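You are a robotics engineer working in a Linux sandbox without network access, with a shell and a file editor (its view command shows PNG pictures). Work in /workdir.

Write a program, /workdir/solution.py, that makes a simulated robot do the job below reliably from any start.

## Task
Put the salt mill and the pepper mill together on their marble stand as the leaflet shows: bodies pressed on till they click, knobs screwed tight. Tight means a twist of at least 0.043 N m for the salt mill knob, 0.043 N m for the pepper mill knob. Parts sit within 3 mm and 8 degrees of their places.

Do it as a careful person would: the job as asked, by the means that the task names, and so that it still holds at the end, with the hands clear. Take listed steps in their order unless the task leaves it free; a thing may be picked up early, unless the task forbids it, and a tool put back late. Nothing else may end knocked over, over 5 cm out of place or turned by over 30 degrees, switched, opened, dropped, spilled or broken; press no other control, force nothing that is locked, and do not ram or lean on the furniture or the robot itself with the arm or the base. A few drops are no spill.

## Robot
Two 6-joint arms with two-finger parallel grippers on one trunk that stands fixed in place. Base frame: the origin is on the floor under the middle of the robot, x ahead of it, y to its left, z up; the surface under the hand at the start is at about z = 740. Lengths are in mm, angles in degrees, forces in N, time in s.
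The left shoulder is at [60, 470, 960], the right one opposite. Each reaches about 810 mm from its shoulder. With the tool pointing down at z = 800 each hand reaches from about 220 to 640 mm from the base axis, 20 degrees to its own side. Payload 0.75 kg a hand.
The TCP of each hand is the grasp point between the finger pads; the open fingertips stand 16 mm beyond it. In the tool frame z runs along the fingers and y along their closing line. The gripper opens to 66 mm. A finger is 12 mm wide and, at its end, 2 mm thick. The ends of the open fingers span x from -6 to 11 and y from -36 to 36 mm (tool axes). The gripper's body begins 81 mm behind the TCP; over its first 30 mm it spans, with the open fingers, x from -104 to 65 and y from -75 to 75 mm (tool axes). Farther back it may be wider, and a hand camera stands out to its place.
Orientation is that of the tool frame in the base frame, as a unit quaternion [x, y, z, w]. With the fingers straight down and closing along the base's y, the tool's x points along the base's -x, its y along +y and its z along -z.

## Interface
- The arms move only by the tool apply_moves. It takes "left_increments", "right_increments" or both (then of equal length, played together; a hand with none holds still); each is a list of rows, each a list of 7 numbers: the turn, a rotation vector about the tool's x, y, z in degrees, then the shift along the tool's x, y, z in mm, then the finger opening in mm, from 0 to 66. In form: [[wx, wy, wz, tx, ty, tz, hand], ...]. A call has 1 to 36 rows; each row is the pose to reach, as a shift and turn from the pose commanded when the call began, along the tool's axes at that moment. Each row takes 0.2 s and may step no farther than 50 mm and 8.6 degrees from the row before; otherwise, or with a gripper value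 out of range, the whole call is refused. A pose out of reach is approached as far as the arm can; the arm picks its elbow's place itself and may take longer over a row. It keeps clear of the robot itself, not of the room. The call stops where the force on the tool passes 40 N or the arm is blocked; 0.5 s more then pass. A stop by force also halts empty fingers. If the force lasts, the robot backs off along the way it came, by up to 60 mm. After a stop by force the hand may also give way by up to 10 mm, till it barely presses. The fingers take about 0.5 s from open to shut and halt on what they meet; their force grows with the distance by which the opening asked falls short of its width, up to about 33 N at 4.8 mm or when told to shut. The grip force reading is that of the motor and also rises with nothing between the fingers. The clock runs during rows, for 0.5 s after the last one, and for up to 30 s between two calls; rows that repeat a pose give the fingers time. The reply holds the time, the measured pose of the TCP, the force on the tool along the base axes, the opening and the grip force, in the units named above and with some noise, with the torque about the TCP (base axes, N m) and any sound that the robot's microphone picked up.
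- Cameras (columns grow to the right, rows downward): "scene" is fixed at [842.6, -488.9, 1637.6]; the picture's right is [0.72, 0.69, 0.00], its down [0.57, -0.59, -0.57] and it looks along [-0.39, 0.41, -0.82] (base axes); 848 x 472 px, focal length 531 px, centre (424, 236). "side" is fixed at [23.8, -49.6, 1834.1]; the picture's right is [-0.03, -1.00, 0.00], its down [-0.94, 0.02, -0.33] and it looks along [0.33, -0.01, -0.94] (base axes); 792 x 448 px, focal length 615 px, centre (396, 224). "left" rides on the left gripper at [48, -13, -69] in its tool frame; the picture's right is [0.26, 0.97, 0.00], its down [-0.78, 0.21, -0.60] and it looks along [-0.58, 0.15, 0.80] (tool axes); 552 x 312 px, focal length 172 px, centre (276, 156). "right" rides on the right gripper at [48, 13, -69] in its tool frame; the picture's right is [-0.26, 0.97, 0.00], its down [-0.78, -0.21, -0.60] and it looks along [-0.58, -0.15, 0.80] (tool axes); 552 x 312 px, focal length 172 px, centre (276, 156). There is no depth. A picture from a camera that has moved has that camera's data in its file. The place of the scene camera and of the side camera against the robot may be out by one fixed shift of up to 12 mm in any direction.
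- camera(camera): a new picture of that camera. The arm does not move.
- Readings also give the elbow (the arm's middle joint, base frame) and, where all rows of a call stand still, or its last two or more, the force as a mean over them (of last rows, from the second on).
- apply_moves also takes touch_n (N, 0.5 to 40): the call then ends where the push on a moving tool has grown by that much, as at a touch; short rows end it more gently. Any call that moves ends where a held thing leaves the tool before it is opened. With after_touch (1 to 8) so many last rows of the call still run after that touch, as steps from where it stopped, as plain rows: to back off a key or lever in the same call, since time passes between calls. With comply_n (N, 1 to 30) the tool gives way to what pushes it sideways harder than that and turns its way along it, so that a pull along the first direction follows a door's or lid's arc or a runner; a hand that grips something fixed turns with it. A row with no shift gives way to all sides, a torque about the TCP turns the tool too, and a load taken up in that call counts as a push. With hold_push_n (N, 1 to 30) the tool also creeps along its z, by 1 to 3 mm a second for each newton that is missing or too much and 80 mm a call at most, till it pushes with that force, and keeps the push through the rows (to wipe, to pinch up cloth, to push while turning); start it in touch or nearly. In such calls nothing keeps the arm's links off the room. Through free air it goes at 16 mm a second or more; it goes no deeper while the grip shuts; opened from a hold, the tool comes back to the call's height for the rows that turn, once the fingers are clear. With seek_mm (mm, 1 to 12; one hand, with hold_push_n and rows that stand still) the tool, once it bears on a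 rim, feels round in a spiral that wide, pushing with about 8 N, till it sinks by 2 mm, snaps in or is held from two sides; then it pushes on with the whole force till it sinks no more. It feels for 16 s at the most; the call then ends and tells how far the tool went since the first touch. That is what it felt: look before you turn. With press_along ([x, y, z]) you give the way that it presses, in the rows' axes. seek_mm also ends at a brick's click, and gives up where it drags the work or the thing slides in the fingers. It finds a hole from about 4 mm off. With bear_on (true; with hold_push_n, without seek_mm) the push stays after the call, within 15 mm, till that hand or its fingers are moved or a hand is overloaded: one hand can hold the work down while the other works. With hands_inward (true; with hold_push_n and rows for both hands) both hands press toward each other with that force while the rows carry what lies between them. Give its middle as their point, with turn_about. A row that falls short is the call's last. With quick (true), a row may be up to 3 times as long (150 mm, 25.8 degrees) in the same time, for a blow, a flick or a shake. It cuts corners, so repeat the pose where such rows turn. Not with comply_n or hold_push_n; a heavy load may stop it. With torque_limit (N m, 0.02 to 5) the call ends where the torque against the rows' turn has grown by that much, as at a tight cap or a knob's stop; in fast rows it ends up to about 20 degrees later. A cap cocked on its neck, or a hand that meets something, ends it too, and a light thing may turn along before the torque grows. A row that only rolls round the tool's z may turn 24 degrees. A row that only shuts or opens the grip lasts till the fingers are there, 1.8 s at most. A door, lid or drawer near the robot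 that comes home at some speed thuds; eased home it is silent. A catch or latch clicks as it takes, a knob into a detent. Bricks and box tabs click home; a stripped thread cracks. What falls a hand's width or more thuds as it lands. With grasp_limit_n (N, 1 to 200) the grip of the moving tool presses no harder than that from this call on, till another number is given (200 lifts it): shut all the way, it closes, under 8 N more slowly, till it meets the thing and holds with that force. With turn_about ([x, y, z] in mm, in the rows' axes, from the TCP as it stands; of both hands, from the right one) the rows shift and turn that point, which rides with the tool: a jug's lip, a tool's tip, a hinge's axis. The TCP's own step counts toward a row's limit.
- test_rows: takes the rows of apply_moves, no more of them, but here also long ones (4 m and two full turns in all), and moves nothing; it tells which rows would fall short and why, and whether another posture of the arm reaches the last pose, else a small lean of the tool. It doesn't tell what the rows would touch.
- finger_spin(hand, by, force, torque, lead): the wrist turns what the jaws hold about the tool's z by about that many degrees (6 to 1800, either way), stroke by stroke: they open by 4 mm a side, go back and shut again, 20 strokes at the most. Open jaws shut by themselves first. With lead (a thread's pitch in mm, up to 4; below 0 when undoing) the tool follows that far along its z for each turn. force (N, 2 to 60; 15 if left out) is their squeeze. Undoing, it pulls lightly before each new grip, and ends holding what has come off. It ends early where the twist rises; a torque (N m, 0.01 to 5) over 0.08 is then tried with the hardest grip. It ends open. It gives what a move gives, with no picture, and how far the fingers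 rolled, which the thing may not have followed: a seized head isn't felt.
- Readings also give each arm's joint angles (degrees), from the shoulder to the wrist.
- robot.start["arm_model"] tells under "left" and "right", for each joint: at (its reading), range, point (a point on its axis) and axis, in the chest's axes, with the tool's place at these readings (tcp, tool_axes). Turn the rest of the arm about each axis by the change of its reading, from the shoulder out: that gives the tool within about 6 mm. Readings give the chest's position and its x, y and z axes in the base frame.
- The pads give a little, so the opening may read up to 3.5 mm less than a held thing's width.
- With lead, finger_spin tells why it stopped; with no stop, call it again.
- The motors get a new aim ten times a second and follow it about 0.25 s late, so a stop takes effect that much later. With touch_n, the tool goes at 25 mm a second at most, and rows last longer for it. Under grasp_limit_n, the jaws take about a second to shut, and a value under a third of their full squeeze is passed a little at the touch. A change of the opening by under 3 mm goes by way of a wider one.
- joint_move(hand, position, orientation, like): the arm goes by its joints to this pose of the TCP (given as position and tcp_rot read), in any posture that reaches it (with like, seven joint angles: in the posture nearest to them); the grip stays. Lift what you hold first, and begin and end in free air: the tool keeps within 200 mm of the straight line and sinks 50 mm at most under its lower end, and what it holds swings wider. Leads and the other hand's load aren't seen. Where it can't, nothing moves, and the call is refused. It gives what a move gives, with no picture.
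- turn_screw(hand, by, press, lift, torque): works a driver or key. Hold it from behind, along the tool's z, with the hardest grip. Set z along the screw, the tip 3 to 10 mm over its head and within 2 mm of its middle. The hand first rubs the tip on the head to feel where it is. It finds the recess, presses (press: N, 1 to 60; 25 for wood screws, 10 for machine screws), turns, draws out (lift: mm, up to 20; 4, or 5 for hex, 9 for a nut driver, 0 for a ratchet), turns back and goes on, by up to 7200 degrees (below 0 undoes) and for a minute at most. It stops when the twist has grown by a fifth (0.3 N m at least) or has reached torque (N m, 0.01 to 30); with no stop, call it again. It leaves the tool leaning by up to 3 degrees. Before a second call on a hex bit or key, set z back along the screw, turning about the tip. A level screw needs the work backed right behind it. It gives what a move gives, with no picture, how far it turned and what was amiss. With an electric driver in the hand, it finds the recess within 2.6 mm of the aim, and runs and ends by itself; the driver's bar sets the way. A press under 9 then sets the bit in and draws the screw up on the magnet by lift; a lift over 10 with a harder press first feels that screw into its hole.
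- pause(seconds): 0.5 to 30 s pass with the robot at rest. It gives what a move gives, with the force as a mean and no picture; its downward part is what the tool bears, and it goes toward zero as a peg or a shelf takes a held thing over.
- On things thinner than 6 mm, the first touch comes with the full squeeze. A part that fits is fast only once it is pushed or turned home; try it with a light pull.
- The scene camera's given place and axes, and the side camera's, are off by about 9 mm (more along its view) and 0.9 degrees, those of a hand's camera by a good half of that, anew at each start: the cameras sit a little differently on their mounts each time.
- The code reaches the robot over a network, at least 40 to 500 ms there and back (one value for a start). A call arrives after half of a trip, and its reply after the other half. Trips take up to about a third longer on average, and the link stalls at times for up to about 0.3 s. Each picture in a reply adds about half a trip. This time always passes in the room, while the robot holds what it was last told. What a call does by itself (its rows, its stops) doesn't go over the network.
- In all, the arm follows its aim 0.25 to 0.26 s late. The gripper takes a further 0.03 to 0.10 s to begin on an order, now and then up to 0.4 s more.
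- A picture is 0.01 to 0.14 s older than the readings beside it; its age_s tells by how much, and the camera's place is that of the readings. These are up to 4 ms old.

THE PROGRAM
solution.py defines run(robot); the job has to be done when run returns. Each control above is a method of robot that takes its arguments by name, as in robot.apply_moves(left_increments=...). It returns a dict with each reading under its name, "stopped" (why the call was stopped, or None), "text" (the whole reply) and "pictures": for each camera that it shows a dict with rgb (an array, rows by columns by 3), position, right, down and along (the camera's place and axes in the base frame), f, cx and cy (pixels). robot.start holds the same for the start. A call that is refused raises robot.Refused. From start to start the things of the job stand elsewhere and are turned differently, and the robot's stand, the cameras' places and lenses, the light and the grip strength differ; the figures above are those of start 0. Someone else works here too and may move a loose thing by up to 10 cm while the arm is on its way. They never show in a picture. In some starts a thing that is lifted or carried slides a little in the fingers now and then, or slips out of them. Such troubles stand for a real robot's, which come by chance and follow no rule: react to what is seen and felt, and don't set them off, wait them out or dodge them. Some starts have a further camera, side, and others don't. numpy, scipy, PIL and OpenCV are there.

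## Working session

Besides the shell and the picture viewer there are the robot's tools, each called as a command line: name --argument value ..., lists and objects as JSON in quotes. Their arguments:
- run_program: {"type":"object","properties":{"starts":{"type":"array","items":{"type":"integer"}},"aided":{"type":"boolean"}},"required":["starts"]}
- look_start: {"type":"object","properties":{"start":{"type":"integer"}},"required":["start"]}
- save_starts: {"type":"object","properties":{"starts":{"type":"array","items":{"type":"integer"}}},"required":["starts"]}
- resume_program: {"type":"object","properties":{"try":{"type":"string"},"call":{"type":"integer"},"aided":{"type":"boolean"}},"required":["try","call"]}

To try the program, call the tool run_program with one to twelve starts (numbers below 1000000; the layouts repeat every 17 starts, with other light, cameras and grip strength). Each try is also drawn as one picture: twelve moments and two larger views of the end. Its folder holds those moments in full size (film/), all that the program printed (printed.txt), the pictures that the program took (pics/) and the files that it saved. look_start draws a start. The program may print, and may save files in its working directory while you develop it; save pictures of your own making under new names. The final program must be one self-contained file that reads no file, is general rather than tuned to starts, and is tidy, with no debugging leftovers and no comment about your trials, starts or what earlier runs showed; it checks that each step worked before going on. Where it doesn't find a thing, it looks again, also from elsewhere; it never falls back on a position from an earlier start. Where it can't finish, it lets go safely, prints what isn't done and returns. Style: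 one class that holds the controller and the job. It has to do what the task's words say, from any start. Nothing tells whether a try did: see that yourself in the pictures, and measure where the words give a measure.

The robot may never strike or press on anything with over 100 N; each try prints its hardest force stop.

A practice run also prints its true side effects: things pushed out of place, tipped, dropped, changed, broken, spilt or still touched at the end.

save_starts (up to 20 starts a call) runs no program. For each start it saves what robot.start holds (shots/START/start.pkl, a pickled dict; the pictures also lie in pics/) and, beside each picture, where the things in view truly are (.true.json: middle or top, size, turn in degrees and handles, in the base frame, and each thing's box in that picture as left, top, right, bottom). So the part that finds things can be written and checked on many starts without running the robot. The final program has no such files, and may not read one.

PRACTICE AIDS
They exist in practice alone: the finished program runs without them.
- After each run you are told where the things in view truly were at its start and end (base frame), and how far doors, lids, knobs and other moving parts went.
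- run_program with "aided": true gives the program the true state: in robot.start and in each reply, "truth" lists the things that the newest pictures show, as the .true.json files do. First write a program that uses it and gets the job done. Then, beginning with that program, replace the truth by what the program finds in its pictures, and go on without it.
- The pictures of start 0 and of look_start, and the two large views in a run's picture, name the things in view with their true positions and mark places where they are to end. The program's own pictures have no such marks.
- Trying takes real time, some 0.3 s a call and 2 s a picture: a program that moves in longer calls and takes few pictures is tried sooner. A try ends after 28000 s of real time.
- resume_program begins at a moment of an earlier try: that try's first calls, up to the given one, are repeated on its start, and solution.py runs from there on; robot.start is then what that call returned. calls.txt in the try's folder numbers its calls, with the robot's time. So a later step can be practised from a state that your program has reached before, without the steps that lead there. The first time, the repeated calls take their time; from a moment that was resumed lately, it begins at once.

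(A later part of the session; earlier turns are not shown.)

```bash
cd /workdir/dev/src; cat e_see.py
```

```text
    # ------------------------------------------------------------ seeing

    def picture(self, arm):
        picture = self.robot.camera(camera=arm.side)["pictures"][arm.side]
        self.doubt(arm.tool, READING_SPREAD)
        view = new_view(picture["rgb"], float(picture["f"]), np.float32([picture["cx"], picture["cy"]]) - 0.5,
                        arm=arm, joints=arm.joints, width=arm.width)
        self.cover(view, self.arms)
        return view

    def cover(self, view, arms):
        """Notes where grippers stand in a picture, and how far off."""
        view.camera = self.frame(view.arm.camera)
        view.cover[:] = np.inf
        for arm in arms:
            own = arm is view.arm
            pieces = [finger for piece in FINGER for finger in both_fingers(piece, view.width if own else arm.width)]
            for piece in pieces + ([] if own else PALM):
                points = apply(invert(view.camera) @ self.frame(arm.tool), piece)
                if points[:, 2].min() > 5 or own:
                    hull = cv2.convexHull(np.round(project(view, points) * 4).astype(np.int32))
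                    layer = cv2.fillConvexPoly(np.zeros(view.cover.shape, np.uint8), hull, 1, shift=2)
                    layer = cv2.polylines(layer, [hull], True, 1, 4, shift=2) > 0
                    view.cover[layer] = np.minimum(view.cover[layer], 0 if own else points[:, 2].mean() - 25)

    def visible(self, view, form, local, but=None):
        """The edges of a shape that no gripper and no known thing hides."""
        edges = edges_of(view, form, local)
        depth = apply(local, form.middle)[2] if form.box is None else edges.points[:, 2]
        edges = keep(edges, in_sight(view, edges.pixels, depth) & (edges.points[:, 2] > 20))
        back, sight = invert(self.frame(view.arm.camera)), apply(local, form.middle)
        for other in self.things:
            place = back @ self.frame(other)
            if other is not but and other.kind in ("board", "stand"):
                eye, points = invert(place)[:3, 3], apply(invert(place), edges.points)
                level = points + (eye - points) * (points[:, 2:] / (points[:, 2:] - eye[2]))
                over = [(np.abs(some[:, :2]) < other.form.box[1, :2]).all(1) for some in (points, level)]
                edges = keep(edges, over[0] | ~over[1] | (points[:, 2] > 0))
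            if other is not but and other.form.solids and len(edges.own):
                middle = apply(place, other.form.middle)
                apart = np.arccos(np.clip(unit(middle) @ unit(sight), -1, 1))
                if apart < 1.3 * (other.form.size / norm(middle) + form.size / norm(sight)):
                    eye, points = invert(place)[:3, 3], apply(invert(place), edges.points)
                    hidden = [blocks(solid, eye - at, points - at) for at, solid in other.form.solids]
                    edges = keep(edges, ~np.any(hidden, 0))
        return edges

    def fit_edges(self, view, node, form, local, spread, steps):
        """Fits a shape to a picture, near a pose in the camera's axes. Gives the match and what it tells."""
        edges, depth = self.visible(view, form, local, node), apply(local, form.middle)[2]
        if len(edges.own) < 10:
            return None
        if steps is None:
            field, codes = view.field, doubled(edges.across)
        else:
            field = np.dstack([cv2.Sobel(steps, cv2.CV_32F, 1, 0), cv2.Sobel(steps, cv2.CV_32F, 0, 1)])
            codes = -edges.across
        field = field * (view.cover > depth)[..., None]
        step = best_step(view, field, edges.points, codes, point_rates(edges, local), spread, self.random)
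        unsure = (form.middle - invert(local)[:3, 3]) * SIZE_SPREAD / form.size * (node.kind in PARTS)
        for window in (2.5, 1.5):
            edges = self.visible(view, form, local @ twist(step), node)
            if len(edges.own) < 10:
                return None
            rates = pixel_rates(view, edges.points, point_rates(edges, local @ twist(step)))
            rates = (edges.across[..., None] * rates).sum(1)
            offsets, weights = find_edges(view, edges, window)
            offsets += rates @ step
            for width in (0.6 * window, 0.4 * window, 0.4 * window):
                trust = weights / (1 + ((offsets - rates @ step) / width) ** 2) ** 2
                information, pull = weigh_edges(rates, edges.across, offsets, trust, unsure)
                step = spread @ np.linalg.solve(np.eye(6) + information @ spread, pull)
        return Record(match=trust.mean() * (1.4 if form.coiled else 1), information=information, pull=pull)

    def track(self, view, node, form=None, steps=None, least=0.22):
        """Fits a node's edges to a picture and, if they match, takes that in.

        With steps, an image in which the shape is brighter than its ground, the first search uses that.
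        Gives the match, from 0 to 1, or None if too little of the node is in sight.
        """
        form = form or node.form
        local, slope = self.relation(node, view.arm.camera)
        middle = apply(local, form.middle)
        beside = np.any(np.abs(middle[:2]) > middle[2] * view.centre / view.focal + 2 * form.size)
        if beside or middle[2] < 30 or form.coiled and middle[2] > 195:
            return None
        fits = [self.fit_edges(view, node, variant, local, slope @ self.cov @ slope.T, steps)
                for variant in {"shaft": SHAFTS, "spring": COILS}.get(node.kind, [form])]
        best = max(filter(None, fits), key=lambda fit: fit.match, default=None)
        if best and best.match > least:
            self.absorb(slope, best.information, best.pull)
        return best and best.match

    def recapture(self, view, thing, nodes):
        """Tracks a thing again, allowing that some nodes are farther off than was thought, if it then matches well."""
        before = self.cov.copy()
        for node in nodes:
            self.doubt(node, [2, 2, 2, 0.3, 0.3, 0.3])
        match = self.track(view, thing, least=0.38) or 0
        if match <= 0.38:
            self.cov = before
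        return match * (match > 0.38)

    def showing(self, view, thing):
        """How many points on a thing's edges are in sight."""
        return len(self.visible(view, thing.form, invert(view.camera) @ self.frame(thing), thing).own)

    # ------------------------------------------------------------ calibrating

    def new_thing(self, kind, frame, spread, mill=None):
        """Adds a thing, or puts back one that was lost, with all that stands on it."""
        thing = next((lost for lost in self.lost if (lost.kind, lost.mill) == (kind, mill)), None)
        if thing:
            self.reset(thing, None, frame, spread)
        else:
            thing = self.new_node(kind, None, frame, spread, form=SHAPES[kind], mill=mill)
        thing.fitted, thing.merit, thing.turns = False, 1, 0
        self.things += [thing] + [other for other in self.lost if other.parent is thing]
        self.lost = [other for other in self.lost if other is not thing and other.parent is not thing]
        return thing

    def lose(self, thing):
        """Notes that a thing is no longer where it was."""
        self.attach(thing, None)
        self.lost += [other for other in self.things if other is thing or other.parent is thing]
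        self.things = [other for other in self.things if other is not thing and other.parent is not thing]

    def miss(self, thing, trouble):
        """Fails, noting that a thing was looked or felt for in vain."""
        self.misses.append((thing.kind, self.frame(thing)[:3, 3]))
        self.lose(thing)
        raise RuntimeError(f"the {thing.kind} {trouble}")

    def all_of(self, kind):
        return [thing for thing in self.things if thing.kind == kind]

    def revisit(self, views):
        """Goes through earlier pictures, each with its arm as it was then."""
        now = [arm.joints for arm in self.arms]
        for view in views:
            self.read_joints(view.arm, view.joints)
            yield view
            view.camera = self.frame(view.arm.camera)
        for arm, joints in zip(self.arms, now):
            self.read_joints(arm, joints)

    def find_fingers(self, arm, views):
        """Places a camera on its hand by the fingers, which stay dark where the rest changes."""
        brightest = np.sort([view.rgb for view in views], 0)[-3:].mean(0)
        view = new_view(brightest, views[0].focal, views[0].centre, arm=arm)
        view.noise = views[0].noise
        if (self.track(view, arm.tool, finger_shape(views[0].width), -view.image[..., 0], 0.5) or 0) < 0.5:
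            raise RuntimeError(f"the {arm.side} camera does not show its fingers as expected")

    def on_plane(self, view, height, step):
        """Where a level grid over the work area lies in a picture, and which of its points are seen."""
        x, y = np.meshgrid(*(np.arange(low, high, step) for low, high in AREA), indexing="ij")
        points = apply(invert(view.camera), np.c_[x.ravel(), y.ravel(), np.full(x.size, height)]).reshape(*x.shape, 3)
        pixels = project(view, points)
        return pixels, in_sight(view, pixels, points[..., 2]) & (points[..., 2] > 20) & (norm(points) < 520)

    def find_boards(self, views):
        """The two boards are the large patches that are redder than the table and as bright."""
        votes, counts = 0, 0.5
        for view in views:
            pixels, seen = self.on_plane(view, BOARD_TOP, 4)
            light, red = np.moveaxis(lookup(view.image, pixels)[..., :2], -1, 0)
            bright = seen & (light > np.percentile(light[seen], 75) - 0.45)
            view.wood = np.clip(view.image[..., 1] - np.percentile(red[bright], 15), 0.04, 0.16)
            votes, counts = votes + (bright & (lookup(view.wood, pixels) > 0.1)), counts + seen
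        wood = cv2.morphologyEx((votes / counts > 0.4).astype(np.uint8), cv2.MORPH_OPEN, np.ones((7, 7)))
        for contour in cv2.findContours(wood, cv2.RETR_EXTERNAL, cv2.CHAIN_APPROX_NONE)[0]:
            corners = cv2.boxPoints(cv2.minAreaRect(contour))[:, ::-1] * 4 + AREA[:, 0]
            short, long = sorted(np.diff(corners[:3], axis=0), key=norm)
            if abs(norm(long) - 270) < 55 and abs(norm(short) - 240) < 55:
                frame = pose([*corners.mean(0), BOARD_TOP], about(2, np.arctan2(long[1], long[0]) / RAD))
                self.new_thing("board", frame, [15, 15, 0.2, 0.1, 0.1, 6])

    def calibrate(self, views):
        """Learns the arms' and cameras' errors from the fingers and the boards."""
        for arm in self.arms:
            self.find_fingers(arm, [view for view in views if view.arm is arm])
        for view in self.revisit(views):
            self.cover(view, [view.arm])
        self.find_boards(views)
        if not self.all_of("board"):
            raise RuntimeError("the boards are not in sight")
        pairs = [(view, board) for view in views for board in self.all_of("board")]
        pairs.sort(key=lambda pair: -self.showing(*pair))
        for _ in range(2):
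            for view, (_, board) in zip(self.revisit([view for view, _ in pairs]), pairs):
                self.track(view, board, steps=view.wood, least=0.35)
        for board, (kind, ahead) in itertools.product(self.all_of("board"), FITTINGS.items()):
            place = pose([0, ahead * np.sign(board.local[0, 1]), 0])
            self.reset(self.new_thing(kind, place, np.zeros(6)), board, place, np.zeros(6))

    # ------------------------------------------------------------ finding

    def clearance_from(self, thing, points):
        """Distance of points from a thing's box or bounding cylinder; below 0 inside it."""
        own, form = apply(invert(self.frame(thing)), points), thing.form
        if form.box is None:
            out = np.stack([norm(own[..., :2]) - np.interp(own[..., 2], *form.girth),
                            np.abs(own[..., 2] - form.height / 2) - form.height / 2], -1)
        else:
            out = np.abs(own - form.box.mean(0)) - (form.box[1] - form.box[0]) / 2
        return norm(np.maximum(out, 0)) + np.minimum(out.max(-1), 0)

    def ground(self, places):
        """Height of the surface at some places, and how far each is from a step in it."""
        height, margin = np.full(len(places), TABLE), np.full(len(places), 99.0)
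        for slab in self.all_of("board") + self.all_of("stand"):
            frame = self.frame(slab)
            out = (np.abs((places[:, :2] - frame[:2, 3]) @ frame[:2, :2]) - slab.form.box[1, :2]).max(1)
            height[out < 0], margin = frame[2, 3], np.minimum(margin, np.abs(out))
        return height, margin

    def unsettle(self, thing, shift, tip):
        """A resting thing may be off sideways by a shift, and be tipped by an angle if it is at an edge."""
        frame = self.frame(thing)
        middle, lying = apply(frame, thing.form.middle), lean(frame) > 70
        if tip and thing.kind != "shaft":
            tip *= self.ground(middle[None])[1][0] < (thing.form.size if lying else thing.form.radius + 3)
        spread = [shift, shift, 0.3 + (tip > 0), 0.3 + tip, 0.3 + tip, 1 + 2 * lying]
        self.doubt(thing, spread, invert(frame) @ pose(middle))

    def resting(self, form, places, tilts):
        """Poses of a part with its middle over some places, tilted about level axes, on what lies there."""
        sizes = norm(tilts)[:, None]
        tilts = np.where(np.abs(sizes - 90) < 30, unit(tilts) * form.lying, tilts * (sizes > 6))
        axes = turn(np.c_[tilts, np.zeros(len(tilts))])
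        sine, cosine = norm(axes[:, :2, 2]), axes[:, 2, 2]
        corners = form.solids[0][1].corners
        lowest = (cosine[:, None] * corners[:, 1] - sine[:, None] * corners[:, 0]).min(1)
        origins = places - axes[:, :2, 2] * form.height / 2
        foot = origins + np.where((sine < 0.9)[:, None], unit(axes[:, :2, 2]) * form.radius * (sine > 0.1)[:, None],
                                  places - origins)
        return pose(np.c_[origins, self.ground(foot)[0] - lowest], axes)

    def explain(self, views, things):
        """Takes known things out of the pictures, so that the search for others ignores them."""
        for view in views:
            for thing in things:
                local = invert(view.camera) @ self.frame(thing)
                for corners in thing.form.hulls:
                    points = apply(local, corners)
                    if points[:, 2].min() > 10:
                        hull = cv2.convexHull(np.round(project(view, points) * 4).astype(np.int32))
                        cv2.fillConvexPoly(view.free, hull, 0, shift=2)
                        cv2.polylines(view.free, [hull], True, 0, 3, shift=2)
            view.clues = {}

    def unexplained(self, views):
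        """A 2 mm map of how far each place is from edges that run every way, as those of a part do."""
        total, count = 0, 0.5
        for view in views:
            field = view.field * view.free[..., None]
            mixed = cv2.GaussianBlur(norm(field), (0, 0), 2.5) - norm(cv2.GaussianBlur(field, (0, 0), 2.5))
            pixels, seen = self.on_plane(view, BOARD_TOP + 4, 2)
            free = lookup(view.free, pixels) * seen
            total, count = total + lookup(mixed, pixels) * free, count + free
        return 2 * cv2.distanceTransform((total / count < 0.05).astype(np.uint8), cv2.DIST_L2, 3)

    def match(self, views, form, frames, blur):
        """How well a shape's edges show in the nearest pictures, at poses close to one another."""
        total, count = 0, 25 / (1 + blur) + np.zeros(len(frames))
        typical = frames[norm(frames[:, :3, 3] - frames[:, :3, 3].mean(0)).argmin()]
        backs = invert(np.array([view.camera for view in views]))
        middles, used = apply(backs @ typical, form.middle), 0
        limits = middles[:, 2:] * views[0].centre / views[0].focal + form.size + 20
        facing = (middles[:, 2] > 50) & (np.abs(middles[:, :2]) < limits).all(1) & (norm(middles) < 480 + form.size)
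        for i in np.flatnonzero(facing)[np.argsort(norm(middles[facing]))]:
            view = views[i]
            if used > 5 and form.box is None:
                break
            if blur not in view.clues:
                clues = np.dstack([(1 + view.field) / 2, np.ones_like(view.field)]) * view.free[..., None]
                clues = cv2.GaussianBlur(clues, (0, 0), blur) if blur else clues
                view.clues[blur] = np.round(254 * clues).astype(np.uint8)
            edges = edges_of(view, form, backs[i] @ typical, 2.5 + 2 * blur)
            rows = (backs[i, :3] @ frames).astype(np.float32).reshape(-1, 4)
            points = (rows[:, :3] @ edges.own.T.astype(np.float32) + rows[:, 3:]).reshape(len(frames), 3, -1)
            values = lookup(view.clues[blur], project(view, points.swapaxes(1, 2))) / np.float32(254)
            codes = doubled(edges.across)
            weights = np.c_[2 * codes, -codes.sum(1), np.zeros(len(codes))].astype(np.float32)
            total += values.reshape(len(frames), -1) @ weights.ravel()
            count += values[..., 2].sum(1)
            used += values[..., 2].mean() ** 3
        return total / count

    def polish(self, views, kind, frames_of, guess, spread, blurs):
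        """Improves the numbers that give a pose by trying others around them."""
        for blur in blurs:
            tries = guess + np.r_[0 * guess[None], self.random.standard_normal((100, len(guess))) * spread]
            frames = frames_of(tries)
            match = self.match(views, SHAPES[kind], frames, blur)
            guess, spread = tries[match.argmax()], spread * 0.6
        return Record(kind=kind, frame=frames[match.argmax()], match=match.max())

    def candidates(self, views, kind, distance, tilts, rest=None):
        """The best poses of a round shape among the places that are still unexplained."""
        def frames_of(tries):
            if rest is not None:
                return pose(np.c_[tries[:, :2], np.full(len(tries), rest)])
            return self.resting(form, tries[:, :2], tries[:, 2:])

        form = SHAPES[kind]
        step = float(np.clip(form.size / 6, 2.5, 5)) if rest is None else 3.0
        places = np.stack(grid(*(np.arange(low, high - 2, step) for low, high in AREA)), 1)
        cells = ((places - AREA[:, 0]) / 2).astype(int)
        places = places[distance[cells[:, 0], cells[:, 1]] < 0.55 * form.size]
        tiles = np.unique(places // 100, axis=0, return_inverse=True)[1].ravel()
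        rows, found = [np.zeros((0, 5))], []
        for tile in np.unique(tiles):
            for tilt in tilts:
                here = places[tiles == tile]
                if 5 < norm(tilt) < 70:
                    here = here[self.ground(here)[1] < form.radius + 2]
                if len(here):
                    guesses = np.c_[here, np.tile(tilt, (len(here), 1))]
                    rows.append(np.c_[guesses, self.match(views, form, frames_of(guesses), 1 if step < 4 else 2)])
        rows = np.concatenate(rows)
        for low, high in ((0, 5), (5, 70), (70, 181)):
            alike = rows[(norm(rows[:, 2:4]) >= low) & (norm(rows[:, 2:4]) < high)]
            for _ in range(14):
                if len(alike) and alike[:, 4].max() > 0.07:
                    guess = alike[alike[:, 4].argmax(), :4]
                    alike = alike[norm(alike[:, :2] - guess[:2]) > 0.8 * form.size]
                    spread = np.array([0.6 * step] * 2 + [8.0 * (low > 0)] * 2)
                    found.append(self.polish(views, kind, frames_of, guess, spread, (1, 1, 1, 0, 0)))
        return found

    def tone(self, views, frame, radius, height):
        """Mean brightness and colour, against the table's, on a circle round the z of a pose."""
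        circle = about(2, np.arange(0, 360, 15))[:, :, 0] * radius + UP * height
        values = []
        for view in views:
            points = apply(invert(view.camera) @ frame, circle)
            pixels = project(view, points)
            seen = (lookup(view.free, pixels[None])[0] > 0) & (points[:, 2] > 50) & (norm(points) < 480)
            values += list(lookup(view.image, pixels[None])[0][seen] - view.table)
        return np.mean(values or [np.zeros(3)], 0)

    def leaflet_candidates(self, views):
        def frames_of(tries):
            return pose(np.c_[tries[:, :2], np.full(len(tries), TABLE + 1.5)],
                        about(2, tries[:, 2]) @ about(1, LEAFLET_LEAN))

        form, found = SHAPES["leaflet"], []
        for heading in range(-12, 13, 4):
            tries = np.stack(grid(np.arange(480.0, 780, 5), np.arange(-240, 240, 6), [heading]), 1)
            guess = tries[self.match(views, form, frames_of(tries), 2).argmax()]
            found.append(self.polish(views, "leaflet", frames_of, guess, np.array([4, 4, 2.0]), (2, 1, 1, 0)))
        return found

    def stand_candidates(self, views, distance):
        """Poses of the stand from pairs of seats, of which that of the salt mill is the brighter."""
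        def frames_of(tries):
            return pose(np.c_[tries[:, :2], np.full(len(tries), STAND_TOP)], about(2, tries[:, 2]))

        seat, found = SHAPES["seat"], []
        seats = self.candidates(views, "seat", distance, STANDING[:1], STAND_TOP)
        for first in sorted(seats, key=lambda fit: -fit.match)[:5]:
            others = first.frame @ pose(about(2, np.arange(0, 360, 0.5)) @ (SEATS["pepper"] - SEATS["salt"]))
            pair = [first.frame, others[self.match(views, seat, others, 1).argmax()]]
            pepper, salt = (frame[:3, 3] for frame in sorted(pair, key=lambda at: self.tone(views, at, 29.4, 5)[0]))
            heading = np.arctan2(*(pepper - salt)[1::-1]) / RAD
            guess = np.r_[(salt - about(2, heading) @ SEATS["salt"])[:2], heading]
            found.append(self.polish(views, "stand", frames_of, guess, np.ones(3), (1, 0, 0)))
        return found

    def shaft_candidates(self, views):
        """Poses of shafts that stand in the boards' sockets."""
        def frames_of(tries):
            return pose(np.c_[tries, np.full(len(tries), BOARD_TOP + 2)])

        return [self.polish(views, "shaft", frames_of, self.frame(socket)[:2, 3], np.full(2, 3.0), (1, 1, 0, 0))
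                for socket in self.all_of("socket")]

    def thing(self, kind, mill=None):
        return next((thing for thing in self.things if (thing.kind, thing.mill) == (kind, mill)), None)

    def missing(self):
        """Kind and mill of each thing whose place is not known."""
        wanted = [("leaflet", None), ("stand", None)] + [(kind, mill) for kind in TONES for mill in SEATS]
        riding = [(thing.kind, thing.mill) for thing in self.lost if thing.parent]
        return [name for name in wanted if not self.thing(*name) and name not in riding]

    def merit(self, views, fit, mill):
        """How likely a fit is to be that mill's part, by its edges, its colour, how it lies and any misses there."""
        if mill is None:
            return fit.match - 0.35
        circle, *tones = TONES[fit.kind]
        light, yellow = self.tone(views, fit.frame, *circle)[[0, 2]] - tones[list(SEATS).index(mill)]
        own_side = 1e-5 * fit.frame[1, 3] * (1 if mill == "salt" else -1)
        chance = (0.17 if fit.kind == "spring" else 0.25) + (0.15 if fit.kind == "shaft" else 0.04) * (lean(fit.frame) > 1)
        merit = fit.match - chance + own_side - max(abs(light) - 0.27, 0) - 2 * max(abs(yellow) - 0.11, 0)
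        return merit * 0.5 ** sum(kind == fit.kind and norm(fit.frame[:3, 3] - at) < 40 for kind, at in self.misses)

    def choose(self, views, fits):
        """Adds, for the missing things, the fits that are best together and do not overlap."""
        options = [(self.merit(views, fit, mill), fit, mill) for fit in fits
                   for kind, mill in self.missing() if kind == fit.kind]
        options = [option for option in options if option[0] > 0]
        if not options:
            return []
        merits, fits, mills = zip(*options)
        axes = np.array([apply(fit.frame, np.outer([0.4, 1, 1.6], SHAPES[fit.kind].middle)) for fit in fits])
        radii = np.array([getattr(SHAPES[fit.kind], "radius", 0) for fit in fits])
        gaps = norm(axes[:, None, :, None] - axes[None, :, None]).min((2, 3))
        rivals = np.eye(len(fits))[np.argwhere(np.triu(gaps < 0.8 * (radii[:, None] + radii), 1))].sum(1)
        namesakes = [[(fit.kind, mill) == name for fit, mill in zip(fits, mills)] for name in self.missing()]
        chosen = milp(-np.array(merits), integrality=1, constraints=LinearConstraint(np.r_[rivals, namesakes], ub=1)).x
        added, known = [], len(self.things)
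        for i in np.flatnonzero(chosen > 0.5):
            added.append(self.new_thing(fits[i].kind, fits[i].frame, np.zeros(6), mills[i]))
            added[-1].merit = merits[i]
            upset = fits[i].kind in PARTS and lean(fits[i].frame) > 1
            self.unsettle(added[-1], 2, 3 * (upset or fits[i].kind == "shaft"))
        self.explain(views, self.things[known:])
        return added

    def find_things(self, views):
        """Searches the pictures for all that is missing, then fits the new things to them."""
        for view in views:
            view.free = cv2.erode(np.isinf(view.cover).astype(np.uint8), np.ones((3, 3)), borderValue=0)
            pixels, seen = self.on_plane(view, TABLE, 10)
            bare = lookup(view.image, pixels)[seen]
            bare = bare[bare[:, 0] > np.percentile(bare[:, 0], 75) - 0.45]
            view.table = np.median(bare[bare[:, 1] < np.percentile(bare[:, 1], 10) + 0.06], 0)
        self.explain(views, [thing for thing in self.things if thing.kind not in ("board", "socket")])
        known, kinds = len(self.things), {kind for kind, _ in self.missing()}
        if "leaflet" in kinds:
            self.choose(views, self.leaflet_candidates(views))
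        if "stand" in kinds:
            self.choose(views, self.stand_candidates(views, self.unexplained(views)))
        if "shaft" in kinds:
            self.choose(views, self.shaft_candidates(views))
        self.explain(views, self.all_of("socket"))
        distance, fits = self.unexplained(views), []
        for kind, tilts in REST_TILTS.items():
            if kind in dict(self.missing()):
                shown = list(map(coil_view, views)) if SHAPES[kind].coiled else views
                fits += self.candidates(shown, kind, distance, tilts)
        self.choose(views, fits)
        for view in self.revisit(views):
            for thing in self.things[known:]:
                if not thing.parent:
                    self.track(view, thing)
        return [thing for thing in self.things[known:] if thing.kind in PARTS and not thing.parent]
```

```bash
cd /workdir/dev/src; cat f_plan.py; sed -n 1,130p a_geom.py
```

```text
    # ------------------------------------------------------------ planning

    def other(self, arm):
        return self.arms[arm is self.arms[0]]

    def skin(self, arm, joints, opening, load=None):
        """Points on the hand and its load, then along the forearm, and the room that each needs."""
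        points, room = hand_skin(2 * round(opening / 2))
        if load:
            points = np.r_[points, apply(load.local, load.form.skin)]
            room = np.r_[room, np.zeros(len(load.form.skin))]
        links = chain(arm.side, joints + arm.offsets)
        shares = np.linspace(0, 1, 11)[:, None]
        forearm = links.wrist[:, None] + shares * (links.elbow - links.wrist)[:, None]
        points = np.concatenate([apply(links.tool @ arm.tool.local, points), forearm], 1)
        return apply(arm.parent.local, points), np.r_[room, np.full(len(shares), LINK_RADIUS)]

    def gap_to_arm(self, points, room, arm, postures, opening=None):
        """How near some sets of points come to an arm in any of some postures."""
        theirs, needed = self.skin(arm, np.array(postures), opening or arm.width, arm.held)
        gaps = np.full(points.shape[:2], 99.0)
        for part, radius in ((needed < LINK_RADIUS, 5), (needed == LINK_RADIUS, LINK_RADIUS)):
            cloud = theirs[:, part].reshape(-1, 3)
            near = ((points > cloud.min(0) - 130) & (points < cloud.max(0) + 130)).all(2)
            distance = cKDTree(cloud).query(points[near], distance_upper_bound=radius + 80)[0]
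            gaps[near] = np.minimum(gaps[near], distance - radius)
        return (gaps - room).min(1)

    def gaps(self, arm, joints, opening, load=None, ignore=(), others=None):
        """How near the arm comes, in each posture, to the table, the robot and each thing."""
        points, room = self.skin(arm, joints, opening, load)
        other = self.other(arm)
        trunk = np.maximum(points[..., 0] - 180, points[..., 2] - 845)
        pedestal = np.maximum(norm(points[..., :2] - SHOULDERS[arm.side][:2]) - 100, points[..., 2] - 1010)
        gaps = [(points[..., 2] - self.floor - room).min(1),
                (np.minimum(trunk, pedestal) - room)[:, room < LINK_RADIUS].min(1),
                self.gap_to_arm(points, room, other, [other.joints] if others is None else others)]
        low = points[..., 2] - room < ABOVE_ALL + 110
        index, near, needed = np.nonzero(low)[0], points[low], np.broadcast_to(room, low.shape)[low]
        for thing in self.things:
            if not any(thing is skipped for skipped in (arm.held, *ignore)):
                corners = apply(self.frame(thing), thing.form.bounds)
                close = np.ones(len(near), bool)
                for axis in range(3):
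                    close &= np.abs(near[:, axis] - corners[:, axis].mean()) < np.ptp(corners[:, axis]) / 2 + 30 + needed
                gaps.append(np.full(len(joints), 99.0))
                np.minimum.at(gaps[-1], index[close], self.clearance_from(thing, near[close]) - needed[close])
        return np.minimum(np.stack(gaps, 1), 30)

    def rate(self, arm, paths, bends, opening, wanted=8.0, **options):
        """The joints along each of some paths of the tool, and what each path costs in strain and risk."""
        joints, strains = self.joints_for(arm, paths, bends[:, None])
        cost = strains.max(1)
        cost[np.abs(np.diff(joints, axis=1)).max((1, 2), initial=0) > 50] = np.inf
        for step in range(paths.shape[1]):
            able = np.flatnonzero(np.isfinite(cost))
            if len(able):
                gaps = self.gaps(arm, joints[able, step], opening, **options)
                risk = (np.maximum(1 - gaps / wanted, 0) ** 2).sum(1)
                cost[able] += np.where(gaps.min(1) > wanted / 2 - 4.5, 4 * risk / paths.shape[1] ** 0.5, np.inf)
        return joints, cost

    def routes(self, arm, goal):
        """Ways to a posture, as lists of postures: the direct one, raised ones, and then random ones."""
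        start, lift = arm.joints, np.array([0, -1, 0, 0, 0, 0])
        yield [goal]
        for height in (6, 12, 20, 30):
            yield [(start + goal) / 2 + 1.5 * height * lift, goal]
            yield [start + height * lift, goal]
            yield [goal + height * lift, goal]
            yield [start + height * lift, goal + height * lift, goal]
        for _ in range(40):
            ends = np.array([start, goal]) + self.random.uniform(5, 50, (2, 1)) * [0, -1, 0.6, 0, 0, 0]
            yield [*(ends + self.random.normal(0, [10, 0, 12, 10, 12, 10], (2, 6))), goal]

    def travel(self, arm, goal):
        """Goes to a posture by a way that keeps clear of everything."""
        best = (-np.inf, None)
        ends = self.gaps(arm, np.array([arm.joints, goal]), arm.opening, arm.held).min(1)
        for stops in self.routes(arm, goal):
            stops = np.clip(stops, JOINT_LOW + 3, JOINT_HIGH - 3)
            stops[:-1, 4] = np.copysign(np.maximum(np.abs(stops[:-1, 4]), 15), stops[:-1, 4])
            corners = np.r_[[arm.joints], stops]
            path = np.concatenate([np.linspace(a, b, int(norm((b - a) / [1.5, 1.5, 2, 5, 5, 8])) + 2)
                                   for a, b in zip(corners, corners[1:])])
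            places = chain(arm.side, path).tool[:, :3, 3]
            needed = (ends[:, None] + 0.3 * norm(places - places[[0, -1], None])).min(0).clip(max=28)
            spare = (self.gaps(arm, path, arm.opening, arm.held).min(1) - needed).min()
            if spare > best[0]:
                best = (spare, stops)
            if spare > -3:
                break
        if best[0] < -18:
            raise RuntimeError(f"the {arm.side} arm has no free way")
        for joints in best[1]:
            self.swing(arm, joints)
        self.call(arm, "pause", seconds=0.6)

    def lift_for(self, frame):
        """How far to raise a part that lies at a pose, so that it comes free."""
        on_mill = any(shaft.fitted and norm((self.frame(shaft) - frame)[:2, 3]) < 12 for shaft in self.all_of("shaft"))
        return max(60, (STAND_TOP + ROD_TIP + HOVER - frame[2, 3]) * on_mill)

    def rate_picks(self, arm, tools, bends, opening, lift, ignore=()):
        """Rates tool poses for taking a part; the first posture of each is at the standoff."""
        paths = [backed(tools, way) for way in (STANDOFF, STANDOFF / 2, 15, 0)] + [shifted(tools, UP * lift)]
        joints, cost = self.rate(arm, np.stack(paths, 1), bends, opening, ignore=ignore)
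        return joints, cost + 8 * tools[:, 2, 1] ** 2

    def pick_cost(self, part, frame):
        """The cost of the easiest way to take up a part."""
        heading, tilt, bend = grid(np.arange(0, 360, 15), np.r_[GRASP_TILTS, ALL_TILTS], (1, -1))
        tools = backed(squared(frame) @ grasps(PARTS[part.kind].hold, heading, tilt), 4 * (lean(frame) > 45))
        best = np.inf
        for (opening, aside, enough), arm in itertools.product(ways_to_straddle(part.kind), self.arms):
            if best >= enough:
                costs = self.rate_picks(arm, tools @ pose(aside), bend, opening, self.lift_for(frame))[1]
                best = min(best, costs.min())
        return best

    def plan_puts(self, arm, part, holds, goal, rise):
        """Rates the ways to lower a part, held in some ways, from a height onto a goal."""
        spin, which, bend = grid(np.arange(0, 360, 10), np.arange(len(holds)), (1, -1))
        tools = squared(goal) @ pose(axes=about(2, spin)) @ holds[which]
        paths = [shifted(tools, UP * height) for height in np.linspace(rise, 0, int(rise / 40) + 2)]
        joints, cost = self.rate(arm, np.stack(paths + retreat_from(tools), 1), bend, opening_for(part.kind),
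                                 ignore=[part])
        return Record(which=which, joints=joints, cost=cost + 8 * tools[:, 2, 1] ** 2)

    def plan_transfer(self, part, frame, goal, rise, tilts=GRASP_TILTS, endwise=False):
        """The best grasp with which one arm can take a part from a pose to a goal, and its cost."""
        best, height = Record(cost=np.inf), part.form.height / 2 if endwise else PARTS[part.kind].hold
        pinches = np.array([apply(end, UP * height) for end in (frame, goal)])
        shallow = np.clip(10.5 - pinches[:, 2] + self.ground(pinches)[0], 0, 5).max()
        heading, tilt, bend = grid(np.arange(0, 360, 15), tilts, (1, -1))
        centred = backed(squared(frame) @ grasps(height, heading, tilt, endwise), shallow)
        ignore = [] if np.allclose(frame, self.frame(part)) else [part]
        for (opening, aside, enough), arm in itertools.product(ways_to_straddle(part.kind, endwise), self.arms):
            if best.cost < enough:
                break
            tools = centred @ pose(aside)
            joints, cost = self.rate_picks(arm, tools, bend, opening, self.lift_for(frame), ignore)
            total = cost + (np.minimum(np.abs(tilt - 25), np.abs(tilt + 25) + 15) / 30) ** 2
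            able = np.unique(tilt[total < min(total.min() + 12, best.cost)])
            if len(able):
                puts = self.plan_puts(arm, part, backed(grasps(height, 0, able, endwise), shallow), goal, rise)
                onward = dict(zip(able, (puts.cost[puts.which == which].min() for which in range(len(able)))))
                total += [1.5 * onward.get(angle, np.inf) for angle in tilt]
                i = total.argmin()
                if total[i] < best.cost:
                    best = Record(arm=arm, hold=invert(frame) @ tools[i], joints=joints[i, 0], opening=opening,
                                  endwise=endwise, cost=total[i], pick_cost=cost[i])
        return best

    def free_spots(self, part):
        """Places where a part can be set down, the handiest first."""
        spots = np.stack(grid(np.arange(300.0, 520, 20), np.arange(-400, 401, 20)), 1)
        height, margin = self.ground(spots)
        spots = np.c_[spots, height]
        room = np.min([self.clearance_from(thing, spots + 10 * UP) - 30 * (thing.kind == "stand")
                       for thing in self.things if thing is not part and thing.kind != "board"], 0)
        merit = np.minimum(room, 90) - 0.1 * np.abs(spots[:, 1]) - 0.1 * np.abs(spots[:, 0] - 380)
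        size = part.form.size if part.kind == "shaft" else part.form.radius
        merit[(room < size + 15) | (margin < size + 4)] = -np.inf
        while np.isfinite(merit.max()):
            spot = spots[merit.argmax()]
            merit[norm(spots - spot) < 70] = -np.inf
            yield spot

    def resting_places(self, part):
        """Poses in which a part can be set down: standing, if it can stand, and then lying."""
        for tilts in (STANDING[:1], headings_at(90, 4))[part.kind == "shaft":]:
            for spot in itertools.islice(self.free_spots(part), 8):
                yield from self.resting(part.form, np.tile(spot[:2], (len(tilts), 1)), tilts)

    def plan_relay(self, part):
        """A grasp that gets a part to a pose on a free spot from which it can go on to its mill.

        The part is stood up if that can be done; else it is laid down so that it is easier to get at.
        A small one that lies too close to something is taken by its ends.
        """
        frame, best = self.frame(part), Record(cost=np.inf)
        endwise = not np.isfinite(self.pick_cost(part, frame))
        if endwise and (part.form.size > 20 or lean(frame) < 45):
            return best
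        for stop in self.resting_places(part):
            if best.cost < 20 or np.isfinite(best.cost) and lean(stop) > lean(best.stop) + 45:
                break
            tilts = (-90, 90) if endwise else ALL_TILTS if lean(stop) > 45 else GRASP_TILTS
            plan = self.plan_transfer(part, frame, stop, HOVER, tilts, endwise)
            if plan.cost < best.cost:
                plan.stop, plan.cost = stop, plan.cost + self.plan_transfer(part, stop, *self.destination(part)).cost
                best = min(best, plan, key=lambda option: option.cost)
        return best

    def plan_view(self, arm, point, distance, slant, shunned, others=None):
        """A posture that gives a clear sight of a point, at about a slant from the vertical and not along some lines."""
        heading, tilt, bend = grid(np.arange(0, 360, 15), np.arange(-75, 76, 15), (1, -1))
        tools = backed(pose(point, pointing(heading, tilt)), distance)
        joints, cost = self.rate(arm, tools[:, None], bend, 66, 25.0, others=others)
        eyes = apply(tools, arm.camera.local[:3, 3])
        sights = unit(eyes - point)
        rays = point + sights[:, None] * np.arange(36, distance + 50, 8)[:, None]
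        other = self.other(arm)
        hidden = [self.gap_to_arm(rays, 0, other, [other.joints] if others is None else others)]
        hidden += [self.clearance_from(thing, rays).min(1) for thing in self.things
                   if thing.form.box is None and thing.kind != "shaft" and norm((self.frame(thing)[:3, 3] - point)[:2]) > 30]
        cost += np.clip(12 - np.min(hidden, 0), 0, 15) / 3 + ((np.arccos(sights[:, 2]) / RAD - slant) / 22) ** 2
        cost += sum(4 * (sights @ unit(line)) ** 4 for line in shunned)
        return joints[cost.argmin(), 0] if np.isfinite(cost.min()) else None

    def rate_holds(self, arm, top, kind):
        """Rates grasps all round a mill's top or knob, given in the top's axes, in the order that tightens."""
        spec = SCREWING[kind]
        tilt, bend, heading = grid(spec.tilts, (1, -1), spec.sense * STROKE_STEP * np.arange(360 / STROKE_STEP))
        holds = grasps(spec.height, heading, tilt)
        paths = np.stack([backed(self.frame(top) @ holds, way) for way in (70, 35, 0)], 1)
        joints, cost = self.rate(arm, paths, bend, spec.opening, others=[self.parked(self.other(arm))])
        return Record(arm=arm, kind=kind, holds=holds, joints=joints, cost=cost + spec.flat * (90 - np.abs(tilt)))

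    def plan_screwing(self, top):
        """How one hand holds a mill's top or knob still, and through which grasps the other turns the other part."""
        best, ring = Record(cost=np.inf), round(360 / STROKE_STEP)
        for arm in self.arms:
            hands = [self.rate_holds(arm, top, "top"), self.rate_holds(self.other(arm), top, "knob")]
            for still, moving in (hands, hands[::-1]):
                able, first = np.flatnonzero(np.isfinite(moving.cost)), np.arange(len(moving.cost))[:, None]
                points, room = self.skin(moving.arm, moving.joints[able, -1], SCREWING[moving.kind].opening)
                choice = still.cost + 6 * (still.kind == "knob")
                for _ in range(10):
                    i, cost = choice.argmin(), moving.cost.copy()
                    if choice[i] >= best.cost or not len(able):
                        break
                    gaps = self.gap_to_arm(points, room, still.arm, [still.joints[i, -1]], PARTS[still.kind].width)
                    cost[able] += np.where(gaps > 3, np.maximum(1 - gaps / 15, 0) ** 2, np.inf)
                    for steps in range(2, 17):
                        runs = first - first % ring + (first + np.arange(steps + 1)) % ring
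                        total = choice[i] + cost[runs].max(1) + 50 / steps
                        total[np.abs(np.diff(moving.joints[runs, -1], axis=1)).max((1, 2)) > 25] = np.inf
                        if total.min() < best.cost:
                            run = runs[total.argmin()]
                            best = Record(cost=total.min(), stroke=moving.holds[run])
                            best.still, best.moving = (
                                Record(arm=hand.arm, kind=hand.kind, hold=hand.holds[k], joints=hand.joints[k, 0])
                                for hand, k in ((still, i), (moving, run[0])))
                    choice[norm(turn_of(still.holds[:, :3, :3] @ still.holds[i, :3, :3].T)) < 19] = np.inf
        if not np.isfinite(best.cost):
            raise RuntimeError("the hands cannot reach top and knob together")
        return best

    def parked(self, arm):
        """The posture in which an arm is out of the way."""
        return self.joints_for(arm, pose(SHOULDERS[arm.side] + [210, 0, 80], pointing(0, 0)), 1)[0]
"""Assembles a salt mill and a pepper mill on their marble stand.

Lengths are in mm, angles in degrees, poses are 4 x 4 matrices in the base frame.

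The hand cameras find the parts by their outlines. One Kalman filter holds the errors of the arms,
of the cameras and of every thing, so that each picture calibrates the robot and places the parts.
"""
import functools
import itertools
import math
import re
from types import SimpleNamespace as Record

import cv2
import numpy as np
from scipy.optimize import LinearConstraint, milp
from scipy.spatial import cKDTree
from scipy.spatial.transform import Rotation

RAD = np.pi / 180
UP = np.array([0.0, 0.0, 1.0])


# ---------------------------------------------------------------- poses

def turn(vector):
    """Rotation matrix of a rotation vector."""
    return Rotation.from_rotvec(np.asarray(vector, float) * RAD).as_matrix()


def turn_of(matrix):
    """Rotation vector of a rotation matrix."""
    return Rotation.from_matrix(matrix).as_rotvec() / RAD


def about(axis, angle):
    """Rotation matrices about the coordinate axis 0, 1 or 2."""
    angle = np.asarray(angle, float) * RAD
    i, j = (axis + 1) % 3, (axis + 2) % 3
    out = np.zeros(angle.shape + (3, 3))
    out[..., axis, axis] = 1
    out[..., i, i] = out[..., j, j] = np.cos(angle)
    out[..., j, i] = np.sin(angle)
    out[..., i, j] = -out[..., j, i]
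    return out


def pose(place=(0, 0, 0), axes=np.eye(3)):
    place = np.asarray(place, float)
    out = np.zeros(np.broadcast_shapes(place.shape[:-1], axes.shape[:-2]) + (4, 4))
    out[..., :3, :3], out[..., :3, 3], out[..., 3, 3] = axes, place, 1
    return out


def invert(frame):
    axes = np.swapaxes(frame[..., :3, :3], -1, -2)
    return pose(-(axes @ frame[..., :3, 3:])[..., 0], axes)


def apply(frame, points):
    """Points given in a frame (or in each of several), in the parent's coordinates."""
    points = np.asarray(points)
    if points.ndim == 1:
        return frame[..., :3, :3] @ points + frame[..., :3, 3]
    return points @ np.swapaxes(frame[..., :3, :3], -1, -2) + frame[..., None, :3, 3]


def shifted(frame, shift):
    """A pose moved along the base axes."""
    return pose(shift) @ frame


def twist(step):
    """The pose of a small step: three shifts and three turns."""
    return pose(step[..., :3], turn(step[..., 3:]))


def twist_of(frame):
    return np.r_[frame[:3, 3], turn_of(frame[:3, :3])]


def carry_over(frame):
    """Matrix that takes a small step of a parent to the step that a frame fixed in it makes."""
    back = frame[:3, :3].T
    out = np.zeros((6, 6))
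    out[:3, :3] = out[3:, 3:] = back
    out[:3, 3:] = back @ np.cross(np.eye(3), frame[:3, 3]).T * RAD
    return out


def norm(vectors):
    return np.sqrt((np.asarray(vectors) ** 2).sum(-1))


def unit(vectors):
    return vectors / (norm(vectors)[..., None] + 1e-12)


def lean(frame):
    """Angle between the z of a pose and the vertical."""
    return np.arccos(np.clip(frame[..., 2, 2], -1, 1)) / RAD


def upright(frame):
    """The smallest rotation that stands the z of a pose upright."""
    return turn(unit(np.cross(frame[:3, 2] + [1e-9, 0, 0], UP)) * lean(frame))


def pointing(heading, tilt):
    """Tool axes with the fingers down, raised by the tilt towards the heading."""
    return about(2, heading) @ about(1, 180 - np.asarray(tilt, float))


def grid(*axes):
    """All combinations of some values, as one flat array for each."""
    return [a.ravel() for a in np.meshgrid(*axes, indexing="ij")]


# ---------------------------------------------------------------- arms

SHOULDERS = {"left": np.array([60.0, 470.0, 960.0]), "right": np.array([60.0, -470.0, 960.0])}
UPPER_ARM, FOREARM, HAND = 305.94, 300.0, 199.6
# Joints: waist, shoulder, elbow, forearm roll, wrist pitch, hand roll.
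JOINT_LOW = np.array([-175, -92.7, -9.3, -175, -105, -175])
JOINT_HIGH = np.array([175, 81.3, 166.7, 175, 126, 175])
JOINT_ZERO = np.array([0, 11.31, -11.31, 0, 0, 0])
JOINT_SIGN = {"left": np.array([-1, 1, 1, -1, 1, -1]), "right": np.ones(6)}


def chain(side, joints):
```

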